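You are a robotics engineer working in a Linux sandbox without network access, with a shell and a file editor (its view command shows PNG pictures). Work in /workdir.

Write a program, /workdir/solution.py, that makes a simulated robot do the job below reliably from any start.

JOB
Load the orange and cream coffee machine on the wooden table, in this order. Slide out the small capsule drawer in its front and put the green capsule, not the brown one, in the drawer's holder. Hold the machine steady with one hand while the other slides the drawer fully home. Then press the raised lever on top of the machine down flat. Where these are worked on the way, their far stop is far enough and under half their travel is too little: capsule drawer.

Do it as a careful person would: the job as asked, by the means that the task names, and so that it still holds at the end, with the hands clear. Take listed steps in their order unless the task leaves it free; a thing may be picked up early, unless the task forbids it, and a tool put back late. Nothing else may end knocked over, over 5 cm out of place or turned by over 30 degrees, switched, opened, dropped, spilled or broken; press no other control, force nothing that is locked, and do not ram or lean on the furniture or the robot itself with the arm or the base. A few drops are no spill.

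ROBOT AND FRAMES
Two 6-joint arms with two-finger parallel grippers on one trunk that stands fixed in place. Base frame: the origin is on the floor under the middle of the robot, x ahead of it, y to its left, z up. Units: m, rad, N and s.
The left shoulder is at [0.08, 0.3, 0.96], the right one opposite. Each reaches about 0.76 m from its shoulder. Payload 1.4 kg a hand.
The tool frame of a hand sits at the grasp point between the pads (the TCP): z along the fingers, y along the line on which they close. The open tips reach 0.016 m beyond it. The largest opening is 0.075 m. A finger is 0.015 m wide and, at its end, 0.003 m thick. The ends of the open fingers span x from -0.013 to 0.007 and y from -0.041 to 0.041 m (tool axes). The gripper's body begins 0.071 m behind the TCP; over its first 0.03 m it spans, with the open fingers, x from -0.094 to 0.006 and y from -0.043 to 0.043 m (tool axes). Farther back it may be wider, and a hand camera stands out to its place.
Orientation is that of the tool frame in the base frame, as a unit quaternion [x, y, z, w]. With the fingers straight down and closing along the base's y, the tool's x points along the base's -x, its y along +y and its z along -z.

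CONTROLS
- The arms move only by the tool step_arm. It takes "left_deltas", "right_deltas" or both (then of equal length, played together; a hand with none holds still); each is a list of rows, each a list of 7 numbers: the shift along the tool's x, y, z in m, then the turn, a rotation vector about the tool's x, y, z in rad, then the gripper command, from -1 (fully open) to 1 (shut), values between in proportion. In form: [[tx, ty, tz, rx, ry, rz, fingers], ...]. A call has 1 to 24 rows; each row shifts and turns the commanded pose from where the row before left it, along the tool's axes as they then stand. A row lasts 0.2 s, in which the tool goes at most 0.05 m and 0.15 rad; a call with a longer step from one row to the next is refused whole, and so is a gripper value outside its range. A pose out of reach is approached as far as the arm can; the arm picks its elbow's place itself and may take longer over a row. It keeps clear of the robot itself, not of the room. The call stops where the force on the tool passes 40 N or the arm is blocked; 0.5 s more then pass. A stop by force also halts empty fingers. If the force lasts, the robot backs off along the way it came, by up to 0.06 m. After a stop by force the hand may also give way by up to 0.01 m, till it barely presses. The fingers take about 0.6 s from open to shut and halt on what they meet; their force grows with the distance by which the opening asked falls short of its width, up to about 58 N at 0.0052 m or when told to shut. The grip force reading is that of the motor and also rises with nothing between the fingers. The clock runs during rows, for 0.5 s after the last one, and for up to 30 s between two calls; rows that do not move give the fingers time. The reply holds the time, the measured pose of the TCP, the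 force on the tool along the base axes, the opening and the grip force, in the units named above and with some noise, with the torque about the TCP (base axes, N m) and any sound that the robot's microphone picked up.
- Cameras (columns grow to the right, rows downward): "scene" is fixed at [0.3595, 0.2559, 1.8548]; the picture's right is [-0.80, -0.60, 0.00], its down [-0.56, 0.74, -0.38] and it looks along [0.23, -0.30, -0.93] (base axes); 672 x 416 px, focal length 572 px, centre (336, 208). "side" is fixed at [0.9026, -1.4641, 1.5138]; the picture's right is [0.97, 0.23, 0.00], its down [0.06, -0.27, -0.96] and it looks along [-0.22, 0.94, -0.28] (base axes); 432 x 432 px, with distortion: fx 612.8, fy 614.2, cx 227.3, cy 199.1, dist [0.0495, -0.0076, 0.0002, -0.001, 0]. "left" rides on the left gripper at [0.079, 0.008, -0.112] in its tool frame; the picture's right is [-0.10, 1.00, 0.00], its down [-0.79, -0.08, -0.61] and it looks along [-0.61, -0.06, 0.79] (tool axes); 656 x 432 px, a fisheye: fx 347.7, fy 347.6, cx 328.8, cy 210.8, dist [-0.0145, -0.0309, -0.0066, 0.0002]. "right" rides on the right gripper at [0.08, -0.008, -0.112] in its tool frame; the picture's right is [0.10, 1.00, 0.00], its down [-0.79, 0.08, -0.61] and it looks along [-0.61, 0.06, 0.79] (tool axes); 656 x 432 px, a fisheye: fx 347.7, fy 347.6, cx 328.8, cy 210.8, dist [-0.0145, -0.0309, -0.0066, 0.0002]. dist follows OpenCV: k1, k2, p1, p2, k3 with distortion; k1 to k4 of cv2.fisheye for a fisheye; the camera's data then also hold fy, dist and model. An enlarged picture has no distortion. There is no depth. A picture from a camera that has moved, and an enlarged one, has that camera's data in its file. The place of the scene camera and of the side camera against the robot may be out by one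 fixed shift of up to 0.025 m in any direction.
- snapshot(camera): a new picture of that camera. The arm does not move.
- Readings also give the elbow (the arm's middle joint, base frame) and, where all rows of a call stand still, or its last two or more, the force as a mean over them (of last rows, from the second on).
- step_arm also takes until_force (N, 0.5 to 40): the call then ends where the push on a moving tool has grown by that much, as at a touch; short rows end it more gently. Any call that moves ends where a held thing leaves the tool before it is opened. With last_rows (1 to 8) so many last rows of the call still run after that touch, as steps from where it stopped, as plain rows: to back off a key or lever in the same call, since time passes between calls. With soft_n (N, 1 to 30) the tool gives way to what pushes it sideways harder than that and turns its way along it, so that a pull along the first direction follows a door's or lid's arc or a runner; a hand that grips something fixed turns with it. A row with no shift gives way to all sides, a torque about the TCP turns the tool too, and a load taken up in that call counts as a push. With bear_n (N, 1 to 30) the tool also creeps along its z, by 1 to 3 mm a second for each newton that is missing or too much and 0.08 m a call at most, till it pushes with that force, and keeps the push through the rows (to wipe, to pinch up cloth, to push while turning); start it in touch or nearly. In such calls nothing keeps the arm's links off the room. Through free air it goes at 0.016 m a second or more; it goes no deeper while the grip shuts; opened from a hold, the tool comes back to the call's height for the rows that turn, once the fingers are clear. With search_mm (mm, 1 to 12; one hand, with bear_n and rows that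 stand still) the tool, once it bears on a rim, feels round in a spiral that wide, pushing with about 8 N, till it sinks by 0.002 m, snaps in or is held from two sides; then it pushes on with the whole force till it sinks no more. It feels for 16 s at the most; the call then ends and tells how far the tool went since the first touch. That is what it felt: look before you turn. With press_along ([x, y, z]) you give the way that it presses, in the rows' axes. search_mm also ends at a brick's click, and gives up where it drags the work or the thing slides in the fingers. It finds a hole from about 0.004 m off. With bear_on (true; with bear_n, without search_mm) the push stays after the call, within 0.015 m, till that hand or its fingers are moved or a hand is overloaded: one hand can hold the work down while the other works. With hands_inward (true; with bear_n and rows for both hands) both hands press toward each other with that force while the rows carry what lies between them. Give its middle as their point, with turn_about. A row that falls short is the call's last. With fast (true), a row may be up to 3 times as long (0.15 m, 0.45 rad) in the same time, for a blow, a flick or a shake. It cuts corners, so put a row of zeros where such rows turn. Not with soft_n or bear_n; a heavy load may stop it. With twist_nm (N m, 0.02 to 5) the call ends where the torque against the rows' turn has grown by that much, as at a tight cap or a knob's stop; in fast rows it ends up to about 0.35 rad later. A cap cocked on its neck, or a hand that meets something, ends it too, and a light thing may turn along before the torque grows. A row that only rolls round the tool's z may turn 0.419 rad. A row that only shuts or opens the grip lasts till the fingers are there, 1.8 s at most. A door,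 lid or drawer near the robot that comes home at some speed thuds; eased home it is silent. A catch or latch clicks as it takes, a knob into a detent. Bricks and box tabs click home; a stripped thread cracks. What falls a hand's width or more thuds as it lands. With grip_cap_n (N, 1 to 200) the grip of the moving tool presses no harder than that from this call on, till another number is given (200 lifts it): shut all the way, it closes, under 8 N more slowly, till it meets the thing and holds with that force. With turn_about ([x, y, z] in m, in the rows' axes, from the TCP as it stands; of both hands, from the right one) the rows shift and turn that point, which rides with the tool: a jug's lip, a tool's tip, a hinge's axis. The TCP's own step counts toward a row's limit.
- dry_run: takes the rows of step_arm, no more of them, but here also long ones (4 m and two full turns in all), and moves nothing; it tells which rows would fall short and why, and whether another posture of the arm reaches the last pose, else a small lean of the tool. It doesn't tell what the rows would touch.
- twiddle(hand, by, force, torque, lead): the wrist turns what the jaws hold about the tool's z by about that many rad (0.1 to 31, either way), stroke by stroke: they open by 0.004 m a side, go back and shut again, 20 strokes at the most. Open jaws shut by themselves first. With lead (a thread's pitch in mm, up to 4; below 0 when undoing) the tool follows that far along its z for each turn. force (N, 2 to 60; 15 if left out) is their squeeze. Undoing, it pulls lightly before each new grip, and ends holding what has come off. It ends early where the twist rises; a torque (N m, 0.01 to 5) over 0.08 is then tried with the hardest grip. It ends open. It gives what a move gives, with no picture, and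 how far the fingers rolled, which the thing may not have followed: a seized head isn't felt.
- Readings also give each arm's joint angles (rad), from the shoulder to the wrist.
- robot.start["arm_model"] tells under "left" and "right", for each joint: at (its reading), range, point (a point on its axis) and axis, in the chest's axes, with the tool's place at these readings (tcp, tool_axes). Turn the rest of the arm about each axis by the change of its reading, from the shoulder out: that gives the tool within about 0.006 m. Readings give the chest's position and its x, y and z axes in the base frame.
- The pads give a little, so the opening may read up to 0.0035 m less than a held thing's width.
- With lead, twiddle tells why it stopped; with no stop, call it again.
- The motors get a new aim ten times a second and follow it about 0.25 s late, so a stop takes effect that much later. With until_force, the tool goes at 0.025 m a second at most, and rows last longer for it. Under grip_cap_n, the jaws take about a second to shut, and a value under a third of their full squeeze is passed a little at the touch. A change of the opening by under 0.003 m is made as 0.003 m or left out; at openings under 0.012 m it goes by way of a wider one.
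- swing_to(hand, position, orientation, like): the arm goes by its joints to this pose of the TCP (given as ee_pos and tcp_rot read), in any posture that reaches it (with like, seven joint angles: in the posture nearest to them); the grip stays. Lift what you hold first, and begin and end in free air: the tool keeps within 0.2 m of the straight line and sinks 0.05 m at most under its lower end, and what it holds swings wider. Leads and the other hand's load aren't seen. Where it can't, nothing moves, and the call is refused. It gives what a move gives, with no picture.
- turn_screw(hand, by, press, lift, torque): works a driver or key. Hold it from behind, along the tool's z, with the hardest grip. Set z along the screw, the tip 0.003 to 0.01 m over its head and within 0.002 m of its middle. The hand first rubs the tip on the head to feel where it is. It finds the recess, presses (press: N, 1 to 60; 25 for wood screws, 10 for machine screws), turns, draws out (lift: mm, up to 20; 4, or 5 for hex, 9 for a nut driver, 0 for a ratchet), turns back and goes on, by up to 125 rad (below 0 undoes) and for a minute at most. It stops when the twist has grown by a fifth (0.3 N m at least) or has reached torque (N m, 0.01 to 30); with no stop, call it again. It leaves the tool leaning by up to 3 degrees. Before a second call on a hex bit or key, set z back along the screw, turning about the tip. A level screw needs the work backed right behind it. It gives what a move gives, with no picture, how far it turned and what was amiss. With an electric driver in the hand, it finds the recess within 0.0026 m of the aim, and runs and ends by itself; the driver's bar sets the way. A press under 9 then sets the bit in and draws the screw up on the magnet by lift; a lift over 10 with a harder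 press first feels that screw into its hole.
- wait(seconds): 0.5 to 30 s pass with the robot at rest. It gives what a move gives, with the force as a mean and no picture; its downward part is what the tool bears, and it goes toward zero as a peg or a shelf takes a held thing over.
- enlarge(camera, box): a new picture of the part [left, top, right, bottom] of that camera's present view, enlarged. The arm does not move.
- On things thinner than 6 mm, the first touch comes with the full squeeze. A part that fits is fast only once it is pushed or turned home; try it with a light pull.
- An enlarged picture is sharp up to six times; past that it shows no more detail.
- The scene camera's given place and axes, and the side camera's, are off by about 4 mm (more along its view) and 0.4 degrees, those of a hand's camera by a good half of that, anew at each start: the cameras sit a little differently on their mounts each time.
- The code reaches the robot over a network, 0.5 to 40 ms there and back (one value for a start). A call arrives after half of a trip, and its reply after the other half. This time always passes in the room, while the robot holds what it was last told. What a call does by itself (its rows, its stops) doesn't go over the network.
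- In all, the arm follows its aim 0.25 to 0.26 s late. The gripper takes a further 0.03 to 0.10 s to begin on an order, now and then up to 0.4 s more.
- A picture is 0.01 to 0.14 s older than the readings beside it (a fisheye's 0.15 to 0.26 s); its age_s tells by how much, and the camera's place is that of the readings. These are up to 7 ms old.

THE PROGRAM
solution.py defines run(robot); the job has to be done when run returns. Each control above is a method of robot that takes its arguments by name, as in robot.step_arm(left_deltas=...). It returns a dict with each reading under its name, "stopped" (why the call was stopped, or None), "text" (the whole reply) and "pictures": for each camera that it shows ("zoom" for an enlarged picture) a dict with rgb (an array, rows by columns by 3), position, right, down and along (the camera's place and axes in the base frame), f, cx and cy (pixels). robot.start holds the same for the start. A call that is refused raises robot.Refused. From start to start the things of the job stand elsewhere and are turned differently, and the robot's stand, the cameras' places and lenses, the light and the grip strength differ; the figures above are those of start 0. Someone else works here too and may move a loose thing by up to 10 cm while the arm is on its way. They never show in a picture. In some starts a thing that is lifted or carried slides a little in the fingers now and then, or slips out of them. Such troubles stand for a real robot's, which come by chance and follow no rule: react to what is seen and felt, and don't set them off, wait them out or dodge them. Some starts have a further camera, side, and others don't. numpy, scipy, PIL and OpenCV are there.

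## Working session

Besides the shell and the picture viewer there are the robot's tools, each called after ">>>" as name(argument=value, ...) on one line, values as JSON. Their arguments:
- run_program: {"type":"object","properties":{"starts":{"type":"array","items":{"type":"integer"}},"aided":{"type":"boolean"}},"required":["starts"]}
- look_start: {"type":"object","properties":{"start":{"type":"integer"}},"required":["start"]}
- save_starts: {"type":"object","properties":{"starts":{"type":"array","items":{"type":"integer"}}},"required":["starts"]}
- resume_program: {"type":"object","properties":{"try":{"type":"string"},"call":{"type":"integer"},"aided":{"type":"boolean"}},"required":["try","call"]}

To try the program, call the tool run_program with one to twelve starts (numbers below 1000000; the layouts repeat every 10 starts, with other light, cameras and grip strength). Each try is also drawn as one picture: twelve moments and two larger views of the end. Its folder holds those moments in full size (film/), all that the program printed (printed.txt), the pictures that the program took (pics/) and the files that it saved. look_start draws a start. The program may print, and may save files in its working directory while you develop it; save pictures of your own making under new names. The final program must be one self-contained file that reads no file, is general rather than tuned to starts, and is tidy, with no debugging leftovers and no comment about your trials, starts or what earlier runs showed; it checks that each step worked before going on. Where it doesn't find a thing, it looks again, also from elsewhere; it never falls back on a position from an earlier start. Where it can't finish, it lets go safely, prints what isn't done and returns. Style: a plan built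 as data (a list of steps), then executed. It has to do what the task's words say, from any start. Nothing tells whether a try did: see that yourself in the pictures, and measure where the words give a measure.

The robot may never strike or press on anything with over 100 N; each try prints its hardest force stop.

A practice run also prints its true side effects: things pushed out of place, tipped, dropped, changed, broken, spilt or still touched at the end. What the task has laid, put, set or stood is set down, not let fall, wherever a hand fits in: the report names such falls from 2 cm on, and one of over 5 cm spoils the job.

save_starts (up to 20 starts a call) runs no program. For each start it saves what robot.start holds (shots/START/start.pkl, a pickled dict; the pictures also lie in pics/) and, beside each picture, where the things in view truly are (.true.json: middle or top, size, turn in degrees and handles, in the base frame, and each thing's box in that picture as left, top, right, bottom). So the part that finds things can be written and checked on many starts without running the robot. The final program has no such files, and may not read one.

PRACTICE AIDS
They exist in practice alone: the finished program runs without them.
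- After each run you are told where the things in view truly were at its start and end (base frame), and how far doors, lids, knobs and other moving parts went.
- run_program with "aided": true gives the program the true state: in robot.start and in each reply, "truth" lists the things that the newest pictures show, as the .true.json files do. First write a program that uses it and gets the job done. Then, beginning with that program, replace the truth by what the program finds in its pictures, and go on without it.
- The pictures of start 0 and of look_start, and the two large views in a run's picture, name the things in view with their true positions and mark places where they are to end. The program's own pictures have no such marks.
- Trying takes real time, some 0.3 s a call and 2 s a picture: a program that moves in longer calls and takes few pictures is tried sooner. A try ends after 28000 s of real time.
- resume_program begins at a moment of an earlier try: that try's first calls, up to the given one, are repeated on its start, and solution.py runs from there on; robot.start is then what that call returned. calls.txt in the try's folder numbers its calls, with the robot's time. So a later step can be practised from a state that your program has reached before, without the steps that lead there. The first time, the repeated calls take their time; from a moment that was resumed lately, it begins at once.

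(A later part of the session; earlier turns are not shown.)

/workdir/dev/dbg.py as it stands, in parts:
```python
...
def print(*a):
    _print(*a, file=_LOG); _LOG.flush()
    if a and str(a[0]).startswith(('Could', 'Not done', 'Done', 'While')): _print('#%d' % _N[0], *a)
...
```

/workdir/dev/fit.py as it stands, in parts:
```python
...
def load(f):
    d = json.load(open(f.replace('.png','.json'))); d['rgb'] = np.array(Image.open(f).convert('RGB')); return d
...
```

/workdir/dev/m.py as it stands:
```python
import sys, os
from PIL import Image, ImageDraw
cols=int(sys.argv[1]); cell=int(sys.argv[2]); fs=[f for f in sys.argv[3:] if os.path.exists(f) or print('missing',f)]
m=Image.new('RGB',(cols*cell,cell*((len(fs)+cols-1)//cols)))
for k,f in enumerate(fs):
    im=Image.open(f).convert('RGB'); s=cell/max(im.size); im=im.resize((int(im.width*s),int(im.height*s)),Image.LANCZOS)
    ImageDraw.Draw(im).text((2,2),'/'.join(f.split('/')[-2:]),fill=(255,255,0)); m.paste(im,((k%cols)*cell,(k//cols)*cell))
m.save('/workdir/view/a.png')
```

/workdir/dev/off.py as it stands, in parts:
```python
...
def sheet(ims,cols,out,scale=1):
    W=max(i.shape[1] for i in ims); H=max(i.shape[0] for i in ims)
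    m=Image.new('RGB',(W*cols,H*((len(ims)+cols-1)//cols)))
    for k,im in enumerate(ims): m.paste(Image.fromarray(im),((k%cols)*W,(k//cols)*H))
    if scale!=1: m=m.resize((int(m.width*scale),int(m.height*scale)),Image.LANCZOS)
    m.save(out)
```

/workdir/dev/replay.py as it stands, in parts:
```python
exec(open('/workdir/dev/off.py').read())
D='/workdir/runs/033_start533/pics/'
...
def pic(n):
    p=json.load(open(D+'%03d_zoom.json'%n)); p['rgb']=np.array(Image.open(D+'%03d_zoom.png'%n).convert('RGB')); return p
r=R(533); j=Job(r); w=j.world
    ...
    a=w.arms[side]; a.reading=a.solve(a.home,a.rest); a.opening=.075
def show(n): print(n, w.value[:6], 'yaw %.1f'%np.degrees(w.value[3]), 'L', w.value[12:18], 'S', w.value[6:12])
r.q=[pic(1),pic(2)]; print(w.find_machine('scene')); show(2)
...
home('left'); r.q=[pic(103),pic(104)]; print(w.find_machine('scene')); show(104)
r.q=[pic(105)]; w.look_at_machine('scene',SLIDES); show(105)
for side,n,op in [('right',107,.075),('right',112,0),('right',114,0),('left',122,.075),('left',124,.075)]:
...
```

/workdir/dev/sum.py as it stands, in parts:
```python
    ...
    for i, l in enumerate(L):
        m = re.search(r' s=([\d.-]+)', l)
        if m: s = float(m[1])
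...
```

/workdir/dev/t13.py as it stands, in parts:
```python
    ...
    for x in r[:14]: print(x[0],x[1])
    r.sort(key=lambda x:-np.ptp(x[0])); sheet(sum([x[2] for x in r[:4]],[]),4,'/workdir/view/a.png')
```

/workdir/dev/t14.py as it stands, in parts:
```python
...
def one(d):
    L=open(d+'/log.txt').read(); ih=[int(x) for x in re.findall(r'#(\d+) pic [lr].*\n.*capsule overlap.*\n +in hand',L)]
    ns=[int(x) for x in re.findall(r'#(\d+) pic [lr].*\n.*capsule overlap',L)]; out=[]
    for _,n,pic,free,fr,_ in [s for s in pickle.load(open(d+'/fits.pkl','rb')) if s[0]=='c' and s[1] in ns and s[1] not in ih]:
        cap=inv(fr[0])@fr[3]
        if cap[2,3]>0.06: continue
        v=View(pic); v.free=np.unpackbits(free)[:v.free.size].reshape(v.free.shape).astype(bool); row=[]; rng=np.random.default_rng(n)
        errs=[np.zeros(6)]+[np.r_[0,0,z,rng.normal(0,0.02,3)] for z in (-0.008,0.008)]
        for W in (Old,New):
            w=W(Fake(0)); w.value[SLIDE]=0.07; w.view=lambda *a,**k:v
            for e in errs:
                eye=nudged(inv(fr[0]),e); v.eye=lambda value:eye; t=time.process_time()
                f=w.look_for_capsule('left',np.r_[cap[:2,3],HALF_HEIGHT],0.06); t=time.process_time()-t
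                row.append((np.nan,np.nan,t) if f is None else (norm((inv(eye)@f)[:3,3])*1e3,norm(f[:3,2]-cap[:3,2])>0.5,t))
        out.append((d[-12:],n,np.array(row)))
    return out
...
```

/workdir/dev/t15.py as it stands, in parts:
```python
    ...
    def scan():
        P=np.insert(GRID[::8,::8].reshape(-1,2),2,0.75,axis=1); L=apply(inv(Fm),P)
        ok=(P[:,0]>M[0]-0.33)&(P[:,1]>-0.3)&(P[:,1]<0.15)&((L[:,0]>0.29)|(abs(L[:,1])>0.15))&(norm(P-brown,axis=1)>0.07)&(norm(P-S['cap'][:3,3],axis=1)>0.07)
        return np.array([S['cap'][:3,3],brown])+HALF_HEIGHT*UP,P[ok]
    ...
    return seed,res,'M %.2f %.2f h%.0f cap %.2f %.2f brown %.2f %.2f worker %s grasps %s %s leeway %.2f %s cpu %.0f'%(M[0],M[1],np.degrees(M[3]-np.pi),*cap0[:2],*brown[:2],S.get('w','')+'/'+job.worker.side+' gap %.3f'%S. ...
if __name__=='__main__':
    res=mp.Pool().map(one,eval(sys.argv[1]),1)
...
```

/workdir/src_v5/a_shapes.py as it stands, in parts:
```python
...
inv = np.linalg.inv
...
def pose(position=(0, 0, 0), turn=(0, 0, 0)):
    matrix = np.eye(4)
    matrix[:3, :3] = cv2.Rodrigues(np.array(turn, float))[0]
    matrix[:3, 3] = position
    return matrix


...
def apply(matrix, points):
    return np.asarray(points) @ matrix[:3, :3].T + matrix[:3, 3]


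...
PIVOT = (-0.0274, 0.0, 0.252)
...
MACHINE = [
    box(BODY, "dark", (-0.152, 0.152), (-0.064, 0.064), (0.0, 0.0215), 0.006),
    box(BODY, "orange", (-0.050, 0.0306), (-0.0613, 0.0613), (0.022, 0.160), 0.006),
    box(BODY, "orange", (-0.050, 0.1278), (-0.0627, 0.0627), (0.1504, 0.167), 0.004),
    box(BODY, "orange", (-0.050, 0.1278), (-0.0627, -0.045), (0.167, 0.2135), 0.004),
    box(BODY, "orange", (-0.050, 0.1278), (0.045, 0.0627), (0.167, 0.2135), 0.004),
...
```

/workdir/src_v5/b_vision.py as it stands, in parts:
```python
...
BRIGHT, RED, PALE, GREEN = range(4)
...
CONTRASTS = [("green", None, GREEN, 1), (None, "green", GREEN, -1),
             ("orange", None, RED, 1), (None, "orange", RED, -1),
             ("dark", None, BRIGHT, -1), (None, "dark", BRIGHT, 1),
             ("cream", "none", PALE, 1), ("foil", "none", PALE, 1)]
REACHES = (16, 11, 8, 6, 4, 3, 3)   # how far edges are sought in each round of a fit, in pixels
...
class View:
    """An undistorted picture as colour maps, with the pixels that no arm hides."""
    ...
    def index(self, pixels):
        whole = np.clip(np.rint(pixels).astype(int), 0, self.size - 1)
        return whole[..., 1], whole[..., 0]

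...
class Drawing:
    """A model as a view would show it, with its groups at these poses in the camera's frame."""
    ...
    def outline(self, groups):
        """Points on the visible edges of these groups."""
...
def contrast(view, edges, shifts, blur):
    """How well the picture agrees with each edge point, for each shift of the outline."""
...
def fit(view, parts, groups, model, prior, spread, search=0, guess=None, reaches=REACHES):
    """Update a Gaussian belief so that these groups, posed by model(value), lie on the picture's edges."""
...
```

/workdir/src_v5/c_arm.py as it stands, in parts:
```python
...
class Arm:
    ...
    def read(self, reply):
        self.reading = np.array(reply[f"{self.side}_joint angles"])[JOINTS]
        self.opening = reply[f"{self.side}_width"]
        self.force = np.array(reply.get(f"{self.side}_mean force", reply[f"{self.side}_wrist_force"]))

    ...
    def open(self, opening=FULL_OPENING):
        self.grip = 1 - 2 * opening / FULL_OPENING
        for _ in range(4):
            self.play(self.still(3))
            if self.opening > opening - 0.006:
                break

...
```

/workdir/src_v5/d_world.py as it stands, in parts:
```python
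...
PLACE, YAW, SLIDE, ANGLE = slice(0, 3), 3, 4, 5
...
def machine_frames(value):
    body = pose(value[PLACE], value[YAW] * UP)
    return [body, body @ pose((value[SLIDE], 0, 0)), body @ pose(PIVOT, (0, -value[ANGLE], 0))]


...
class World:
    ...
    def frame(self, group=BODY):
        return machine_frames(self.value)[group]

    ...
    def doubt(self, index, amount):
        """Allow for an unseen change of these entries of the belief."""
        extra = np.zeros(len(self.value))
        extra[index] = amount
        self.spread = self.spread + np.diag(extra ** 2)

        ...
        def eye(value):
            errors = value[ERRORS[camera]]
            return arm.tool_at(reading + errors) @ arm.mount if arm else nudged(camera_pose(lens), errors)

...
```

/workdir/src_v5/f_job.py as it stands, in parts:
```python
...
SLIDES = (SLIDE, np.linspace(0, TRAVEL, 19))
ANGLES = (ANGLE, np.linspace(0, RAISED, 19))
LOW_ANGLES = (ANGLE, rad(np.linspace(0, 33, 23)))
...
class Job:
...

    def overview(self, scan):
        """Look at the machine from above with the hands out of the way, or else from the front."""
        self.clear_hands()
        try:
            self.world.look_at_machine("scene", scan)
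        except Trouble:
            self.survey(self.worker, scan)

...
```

```bash
cd /workdir && cat > dev/t16.py <<'E'
src=open('/workdir/dev/replay.py').read()
exec(src[:src.index("r.q=[pic(105)]")].replace("def show(n): print","def show(n): id or print"))
r.q=[pic(105)]
view=w.view('scene',apply(w.frame(),(0.1,0,.15)),.24)
def model(t): c=inv(view.eye(t)); return [c@f for f in machine_frames(t)]
w.doubt(SLIDE,.072); w.doubt([0, 1, YAW, SLIDE, ANGLE], (0.002, 0.002, 0.01, 0.0015, 0.01))
res=fit(view,MACHINE,(0,1,2),model,w.value,w.spread,40); print(res.value[:6],res.matches,res.share)
ims=[]
for s in SLIDES[1]:
    t=res.value.copy(); t[SLIDE]=s
    e=Drawing(view,MACHINE,model(t)).outline((0,1,2)); c=contrast(view,e,np.zeros((1,2)),1.2)[:,0]
    f=fit(view,MACHINE,(0,1,2),model,w.value,w.spread,guess=t,reaches=REACHES[2:])
    print('%.3f'%s,len(c),'%.1f'%c.sum(),[round(float(c[e.group==g].sum()),1) for g in range(3)],'fit %.4f'%f.value[SLIDE],f.matches,'%.2f'%f.share)
    if s in (SLIDES[1][3],SLIDES[1][17]):
        im=pic(105)['rgb'].copy(); im=cv2.resize(im,None,fx=2,fy=2,interpolation=cv2.INTER_CUBIC)
        for p,v in zip(e.pixel,c): cv2.circle(im,tuple(int(2*x+1) for x in p),2,(0,255,0) if v>.1 else (255,0,255),-1)
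        ims.append(im[100:760,450:1050])
sheet(ims,2,'/workdir/view/a.png')
E
python3 dev/t16.py | tail -21
```

```text
True
[ 0.7   -0.016  0.757  3.049  0.07   0.948] 90 0.72
0.000 146 54.9 [49.4, 0.0, 5.4] fit -0.0021 85 0.60
0.004 148 55.5 [49.8, 0.3, 5.4] fit 0.0109 95 0.64
0.008 148 56.8 [49.3, 2.1, 5.4] fit 0.0109 95 0.64
0.012 150 58.4 [49.7, 3.2, 5.4] fit 0.0109 95 0.64
0.016 148 55.8 [49.2, 1.1, 5.4] fit 0.0109 95 0.64
0.020 149 55.0 [49.7, -0.2, 5.4] fit 0.0698 91 0.73
0.024 148 53.2 [49.2, -1.5, 5.4] fit 0.0698 91 0.73
0.028 150 56.0 [49.7, 0.8, 5.4] fit 0.0434 92 0.69
0.032 138 54.5 [48.4, 0.6, 5.4] fit 0.0406 92 0.68
0.036 138 54.9 [48.9, 0.5, 5.4] fit 0.0434 92 0.69
0.040 136 54.9 [48.2, 1.3, 5.4] fit 0.0406 92 0.68
0.044 135 54.3 [48.4, 0.4, 5.4] fit 0.0434 92 0.69
0.048 137 54.5 [47.9, 1.1, 5.4] fit 0.0497 92 0.69
0.052 133 55.3 [48.1, 1.8, 5.4] fit 0.0497 93 0.70
0.056 126 55.7 [47.2, 3.1, 5.4] fit 0.0579 87 0.70
0.060 125 56.2 [45.9, 4.9, 5.4] fit 0.0579 87 0.70
0.064 125 54.0 [45.9, 2.7, 5.4] fit 0.0682 90 0.71
0.068 125 57.9 [46.4, 6.1, 5.4] fit 0.0682 90 0.71
0.072 125 56.9 [46.4, 5.1, 5.4] fit 0.0682 90 0.71
```

View /workdir/view/a.png

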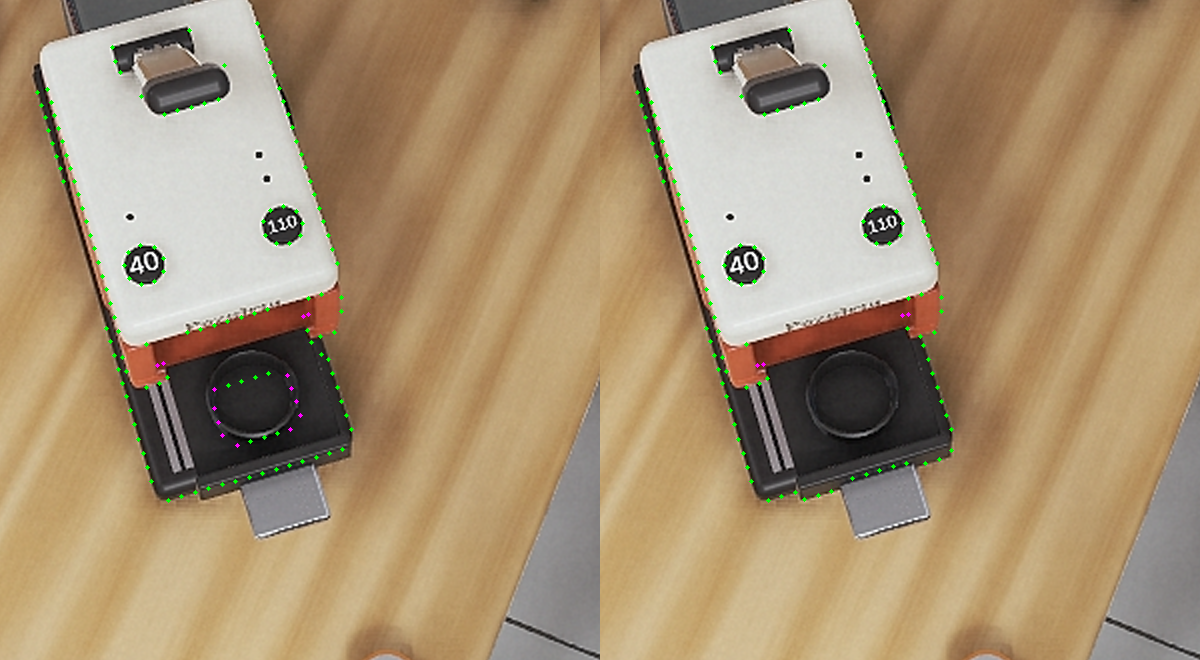

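```bash
cd /workdir && ls runs/*/fits.pkl | wc -l; du -sh runs; nproc; cat > dev/t17.py <<'E'
exec(open('/workdir/dev/off.py').read())
import re, multiprocessing as mp
BASE=list(CONTRASTS)
def job(d):
    try: S=pickle.load(open(d+'/fits.pkl','rb')); L=open(d+'/log.txt').read().splitlines()
    except Exception: return []
    info={}; s=0; lev=54.4; last=''
    for l in L:
        if l.startswith('> ') and not l.startswith('> clear'): last=l.split()[1]
        m=re.search(r' s=([\d.-]+)',l)
        if m: s=float(m[1])
        m=re.search(r' lev=([\d.-]+)',l)
        if m: lev=float(m[1])
        m=re.match(r'  #(\d+) pic (\w+)',l)
        if m: info[int(m[1])]=(m[2],s,lev,last); last=''
    out=[]; recs={r[1]:r for r in S if r[0]=='m'}
    for n,(k,_,pic,free,fr,val) in recs.items():
        if n not in info or info[n][3] not in ('overview','survey'): continue
        cam,s,lev,_=info[n]
        if abs(val[SLIDE]-s)>.006: continue
        v=View(pic); v.free=np.unpackbits(free)[:v.free.size].reshape(v.free.shape).astype(bool)
        res={}
        for name,extra in (('old',[]),('steel',[("steel","none",PALE,1)])):
            CONTRASTS[:]=BASE+extra
            for what,vals in (('s',SLIDES[1]),('a',ANGLES[1] if cam=='scene' else LOW_ANGLES[1])):
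                if what=='a' and (name!='old' or (cam!='scene' and lev>28)): continue
                rows=[]
                for x in vals:
                    f=[fr[0],fr[0]@pose((x if what=='s' else val[SLIDE],0,0)),fr[0]@pose(PIVOT,(0,-(x if what=='a' else val[ANGLE]),0))]
                    e=Drawing(v,MACHINE,f).outline((0,1,2)); c=contrast(v,e,np.zeros((1,2)),1.2)[:,0]
                    rows.append((c.sum(),v.free[v.index(e.pixel)].sum()))
                res[name,what]=np.array(rows)
        out.append((d[-14:],n,cam,s,lev,res))
    return out
if __name__=='__main__':
    ds=sorted(d[:-9] for d in glob.glob('/workdir/runs/*/fits.pkl') if int(d.split('/')[3][:3])>=18)
    with mp.Pool(4) as p: R=sum(p.map(job,ds),[])
    pickle.dump(R,open('/workdir/dev/scan.pkl','wb')); print(len(ds),len(R))
E
time python3 dev/t17.py
```

```text
74
5.9G	runs
2
56 782
real	2m22.260s
user	4m34.435s
sys	0m2.494s
```

```bash
cd /workdir && cat > dev/t18.py <<'E'
exec(open('/workdir/dev/off.py').read())
R=pickle.load(open('/workdir/dev/scan.pkl','rb'))
for what in 'sa':
  for camk in ('scene','hand'):
    for name in ('old','steel'):
        for pen in (0,.08,.12,.16,.2,.25):
            M=[]
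            for d,n,cam,s,lev,res in R:
                if (cam=='scene')!=(camk=='scene') or (name,what) not in res: continue
                sc=res[name,what]@(1,-pen)
                if what=='s': good=np.abs(SLIDES[1]-s)<.0065
                else: good=np.abs(np.degrees(ANGLES[1] if cam=='scene' else LOW_ANGLES[1])-lev)<(6 if cam!='scene' or lev>28 else 27)
                if good.any(): M.append((sc[good].max()-sc[~good].max(),d,n,s,lev))
            if M:
                M.sort(); print(what,camk,name,pen,len(M),'worst',np.array([m[0] for m in M[:7]]).round(1),'median %.1f'%M[len(M)//2][0],M[0][1:])
E
python3 dev/t18.py
```

```text
s scene old 0 301 worst [-0.2  0.2  0.3  0.5  0.5  0.7  0.9] median 6.4 ('s/028_start322', 157, 0.0, 54.4)
s scene old 0.08 301 worst [-0.5  0.   0.4  0.5  0.6  0.6  0.9] median 5.4 ('s/028_start322', 157, 0.0, 54.4)
s scene old 0.12 301 worst [-0.6 -0.   0.3  0.4  0.5  0.5  0.7] median 5.0 ('s/028_start322', 157, 0.0, 54.4)
s scene old 0.16 301 worst [-0.7 -0.1 -0.   0.1  0.1  0.2  0.2] median 4.6 ('s/028_start322', 157, 0.0, 54.4)
s scene old 0.2 301 worst [-0.8 -0.7 -0.5 -0.3 -0.3 -0.2 -0.2] median 4.3 ('s/028_start322', 157, 0.0, 54.4)
s scene old 0.25 301 worst [-1.7 -1.1 -1.  -1.  -0.9 -0.9 -0.8] median 3.7 ('s/025_start266', 210, 0.0, 0.3)
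s scene steel 0 301 worst [0.3 0.3 0.4 0.7 1.  1.3 1.4] median 7.7 ('s/028_start322', 157, 0.0, 54.4)
s scene steel 0.08 301 worst [0.6 0.8 0.9 0.9 1.2 1.5 1.7] median 7.6 ('s/034_start533', 108, 0.0001, 54.4)
s scene steel 0.12 301 worst [0.7 1.  1.1 1.1 1.2 1.6 1.8] median 7.5 ('s/034_start533', 108, 0.0001, 54.4)
s scene steel 0.16 301 worst [0.8 1.2 1.3 1.3 1.4 1.7 1.9] median 7.2 ('s/034_start533', 108, 0.0001, 54.4)
s scene steel 0.2 301 worst [0.9 1.3 1.4 1.6 1.7 1.8 1.9] median 7.0 ('s/034_start533', 108, 0.0001, 54.4)
s scene steel 0.25 301 worst [1.1 1.4 1.5 1.6 1.9 1.9 1.9] median 6.6 ('s/034_start533', 108, 0.0001, 54.4)
s hand old 0 481 worst [-2.2 -0.2  2.3  2.7  3.5  3.6  3.7] median 10.3 ('ns/018_start21', 7, 0.0001, 54.3)
s hand old 0.08 481 worst [-3.3 -0.2  2.4  2.9  3.3  3.3  3.4] median 10.0 ('ns/018_start21', 7, 0.0001, 54.3)
s hand old 0.12 481 worst [-3.9 -0.2  2.4  3.   3.1  3.1  3.3] median 10.0 ('ns/018_start21', 7, 0.0001, 54.3)
s hand old 0.16 481 worst [-4.4 -0.2  2.5  2.8  2.9  3.1  3.2] median 9.8 ('ns/018_start21', 7, 0.0001, 54.3)
s hand old 0.2 481 worst [-5.  -0.2  2.5  2.6  2.7  3.   3.1] median 9.6 ('ns/018_start21', 7, 0.0001, 54.3)
s hand old 0.25 481 worst [-5.7 -0.2  2.3  2.4  2.6  2.9  3.2] median 9.4 ('ns/018_start21', 7, 0.0001, 54.3)
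s hand steel 0 481 worst [-1.8 -0.2  1.4  2.3  3.6  3.6  3.7] median 10.4 ('ns/018_start21', 7, 0.0001, 54.3)
s hand steel 0.08 481 worst [-2.4 -0.2  2.2  2.4  3.3  3.4  3.5] median 10.2 ('ns/018_start21', 7, 0.0001, 54.3)
s hand steel 0.12 481 worst [-2.7 -0.2  2.4  2.6  3.1  3.3  3.5] median 10.1 ('ns/018_start21', 7, 0.0001, 54.3)
s hand steel 0.16 481 worst [-3.  -0.2  2.5  2.9  3.   3.2  3.4] median 10.0 ('ns/018_start21', 7, 0.0001, 54.3)
s hand steel 0.2 481 worst [-3.2 -0.2  2.5  2.7  3.   3.4  3.4] median 9.8 ('ns/018_start21', 7, 0.0001, 54.3)
s hand steel 0.25 481 worst [-3.6 -0.2  2.4  2.6  2.9  3.3  3.9] median 9.7 ('ns/018_start21', 7, 0.0001, 54.3)
a scene old 0 301 worst [-1.9 -0.2  0.2  0.7  0.8  0.9  0.9] median 3.5 ('s/019_start115', 155, 0.0, 0.5)
a scene old 0.08 301 worst [-0.9 -0.3  1.   1.4  1.7  1.7  1.8] median 3.7 ('s/019_start115', 155, 0.0, 0.5)
a scene old 0.12 301 worst [-0.5 -0.4  1.6  1.8  2.   2.2  2.2] median 3.8 ('s/028_start322', 157, 0.0, 54.4)
a scene old 0.16 301 worst [-0.6  0.1  2.1  2.2  2.2  2.2  2.3] median 3.8 ('s/028_start322', 157, 0.0, 54.4)
a scene old 0.2 301 worst [-0.7  0.7  1.5  1.6  1.7  1.7  1.7] median 3.9 ('s/028_start322', 157, 0.0, 54.4)
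a scene old 0.25 301 worst [-0.8  0.7  0.9  0.9  0.9  0.9  1.3] median 3.9 ('s/028_start322', 157, 0.0, 54.4)
a hand old 0 46 worst [1.7 3.6 3.7 4.2 4.2 4.2 4.3] median 6.2 ('s/034_start566', 154, 0.0, 0.7)
a hand old 0.08 46 worst [3.2 4.6 4.8 5.1 5.8 5.9 5.9] median 7.5 ('s/034_start566', 154, 0.0, 0.7)
a hand old 0.12 46 worst [4.  5.1 5.2 5.5 6.3 6.4 6.5] median 8.0 ('s/034_start566', 154, 0.0, 0.7)
a hand old 0.16 46 worst [4.7 5.6 5.7 5.8 6.8 6.9 7. ] median 8.5 ('s/034_start566', 154, 0.0, 0.7)
a hand old 0.2 46 worst [5.5 6.  6.1 6.1 7.2 7.3 7.5] median 9.1 ('s/034_start566', 154, 0.0, 0.7)
a hand old 0.25 46 worst [6.3 6.5 6.6 6.7 7.8 7.9 8.1] median 9.8 ('s/034_start566', 154, 0.0, 0.7)
```

```bash
cd /workdir && P=runs/033_start566/pics; ls $P/*zoom.png | sed 's/.*\///;s/_zoom.png//' | tr '\n' ' '; python3 dev/m.py 6 220 $(ls $P/*zoom.png | sed -n '12,41p'); cat > dev/t19.py <<'E'
import glob,re,numpy as np
E=[]
for d in sorted(glob.glob('/workdir/runs/0[23]*/log.txt')):
    L=open(d).read().splitlines(); M=None; on=0
    for i,l in enumerate(L):
        m=re.search(r'M=\[(.*?)\]/([\d.-]+)',l)
        if m: M=np.array([float(x) for x in m[1].split(',')]); yaw=np.radians(float(m[2])-90)
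        m=re.search(r'C=\[(.*?)\]/(\d+)',l)
        if m: C=np.array([float(x) for x in m[1].split(',')]); tl=int(m[2])
        if l.startswith('> '): on=l.startswith('> set_capsule'); k=0
        m=re.search(r'capsule overlap ([\d.]+).*uvz \[(.*?)\] axis \[(.*?)\]',l)
        if on and m:
            k+=1
            if k==2 and 'C=' in L[i-1] and M is not None:
                u=np.array([float(x) for x in m[2].split()]); ax=np.array([float(x) for x in m[3].split()])
                c=re.search(r'corr \[(.*?)\]',' '.join(L[i+1:i+5])); c=np.array([float(x) for x in c[1].split()]) if c else 0*u
                dx=C[:2]-M; t=np.r_[dx@(np.cos(yaw),np.sin(yaw)),dx@(-np.sin(yaw),np.cos(yaw)),C[2]-.75]*1e3
                E.append((*(u+c-t),np.degrees(np.arccos(min(1,ax[2])))-tl,float(m[1])))
E=np.array(E); np.set_printoptions(precision=1,suppress=True,linewidth=180)
print(len(E)); print(E.mean(0),E.std(0)); print(np.sort(E[:,0])); print(np.sort(E[:,2]))
E
python3 dev/t19.py
```

```text
001 002 006 008 013 016 023 025 034 038 048 049 050 053 056 059 062 064 066 069 071 073 084 094 095 098 101 104 106 112 113 116 117 120 121 130 131 135 140 142 152 154 172 173 176 178 180 222 225 35
[-1.9  0.2 -0.1 -1.3  0.7] [2.6 0.9 1.2 2.6 0. ]
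[-6.7 -6.5 -6.4 -6.2 -3.4 -3.2 -3.1 -3.1 -2.8 -2.7 -2.6 -2.6 -2.5 -2.2 -2.1 -2.1 -2.  -1.9 -1.9 -1.9 -1.7 -1.7 -1.7 -1.5 -1.5 -1.5 -1.4 -1.2 -1.  -0.2  0.2  0.9  3.   3.1  6.7]
[-2.8 -2.4 -2.3 -2.2 -1.2 -1.  -0.8 -0.7 -0.7 -0.5 -0.5 -0.4 -0.4 -0.3 -0.2 -0.2 -0.1 -0.1 -0.1  0.   0.1  0.1  0.1  0.1  0.2  0.3  0.3  0.3  0.3  0.6  0.8  0.8  2.1  2.6  3.1]
```

View /workdir/view/a.png

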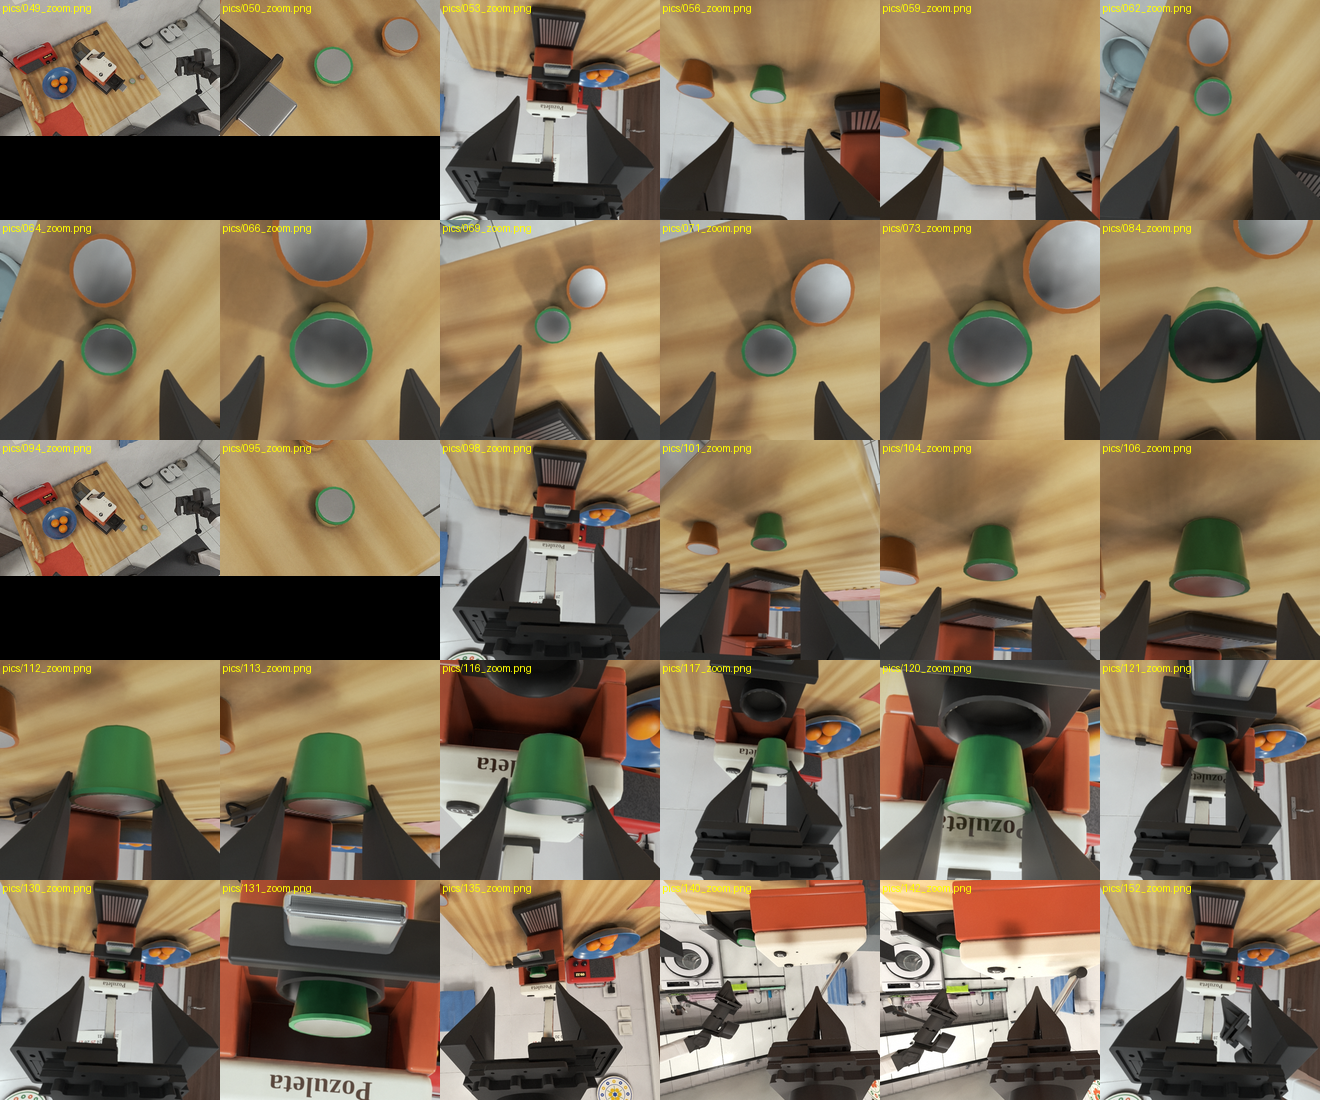

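```bash
cd /workdir && cat >> dev/t19.py <<'E'
E
python3 - <<'E'
s=open('/workdir/dev/t19.py').read()
s=s.replace("E.append((*(u+c-t)","n=int(re.search(r'#(\\d+)',L[i-1])[1]); F.append((d[:-8],n,(u+c-t),t-c,tl)); E.append((*(u+c-t)").replace("E=[]","E=[];F=[]").replace("k==2 and","k>=2 and")
s+="import pickle; pickle.dump(F,open('/workdir/dev/inhand.pkl','wb'))\nF.sort(key=lambda f:-abs(f[2][0]+1.9))\nfor f in F[:8]: print(f[0],f[1],f[2])\nimport os; os.system('python3 /workdir/dev/m.py 4 330 '+' '.join('%s/v%03d_c.jpg'%f[:2] for f in F[:6]+F[-2:]))\n"
open('/workdir/dev/t19.py','w').write(s)
E
python3 dev/t19.py | tail -8
```

```text
/workdir/runs/020_start154 246 [6.7 0.6 0.3]
/workdir/runs/023_start121 155 [3.1 0.1 2.6]
/workdir/runs/024_start211 127 [3.  0.9 3.1]
/workdir/runs/021_start187 66 [-6.7  0.9 -2.3]
/workdir/runs/029_start383 66 [-6.5  1.9 -2.8]
/workdir/runs/029_start394 62 [-6.4  0.  -2.2]
/workdir/runs/034_start533 66 [-6.2  2.6 -2.4]
/workdir/runs/026_start3 62 [ 0.9 -0.5  2.1]
```

View /workdir/view/a.png

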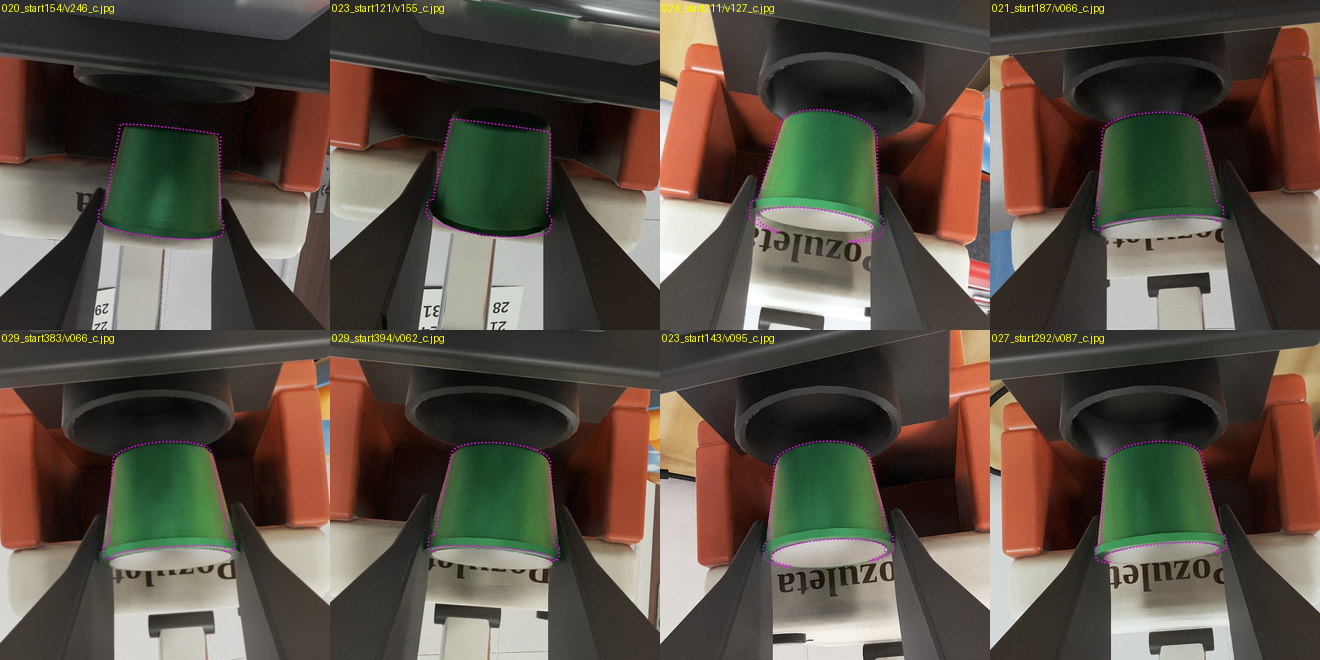

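```bash
cd /workdir && cat > dev/t20.py <<'E'
import pickle,re,numpy as np
np.set_printoptions(precision=1,suppress=True,linewidth=180)
F=pickle.load(open('/workdir/dev/inhand.pkl','rb')); out={g:[] for g in (1,.6,.5,.4,.3)}
for d,n,err,_,_ in F:
    seq=[]
    for l in open(d+'/log.txt'):
        if 'grasp ' in l: seq=[]
        m=re.match(r'  #(\d+) ',l)
        if m and int(m[1])>n: break
        m=re.search(r'in hand \[(.*?)\]',l)
        if m: seq.append(np.array([float(x) for x in m[1].split()])@(-.51,0,.86))
    if abs(err[0]+1.9)>4: print(d[-12:],np.array(seq),err)
    for g in out:
        f=seq[0]
        for x in seq[1:]: f+=g*(x-f)
        out[g].append(err[0]-(f-seq[-1]))
for g,e in out.items(): e=np.sort(e); print(g,'%.1f %.1f'%(e.mean(),e.std()),e[:5],e[-4:])
E
python3 dev/t20.py
```

```text
020_start154 [ 0.2 -1.5 -2.5 -3.5] [6.7 0.6 0.3]
021_start187 [3.  2.5 2.3 1.9] [-6.7  0.9 -2.3]
023_start121 [ 2.1 -0.1 -2.1 -1.2] [3.1 0.1 2.6]
024_start211 [5.1 5.  3.3 0.2] [3.  0.9 3.1]
029_start383 [ 7.6  8.1 12.2 12.4] [-6.5  1.9 -2.8]
029_start394 [ 8.3 12.9 11.6  7.5] [-6.4  0.  -2.2]
034_start533 [10.7 10.7  6.5 13.6] [-6.2  2.6 -2.4]
1 -1.9 2.6 [-6.7 -6.5 -6.4 -6.2 -3.4] [0.9 3.  3.1 6.7]
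0.6 -2.4 2.4 [-7.9 -7.  -5.7 -5.  -4.4] [-0.6  1.5  3.   6. ]
0.5 -2.6 2.4 [-8.2 -7.  -5.3 -5.2 -4.9] [-1.1  1.   2.8  5.8]
0.4 -2.8 2.4 [-8.3 -7.2 -5.5 -5.5 -5.3] [-1.3  0.5  2.4  5.4]
0.3 -3.1 2.4 [-8.3 -7.3 -6.3 -5.7 -5.7] [-1.4 -0.   2.   4.9]
```

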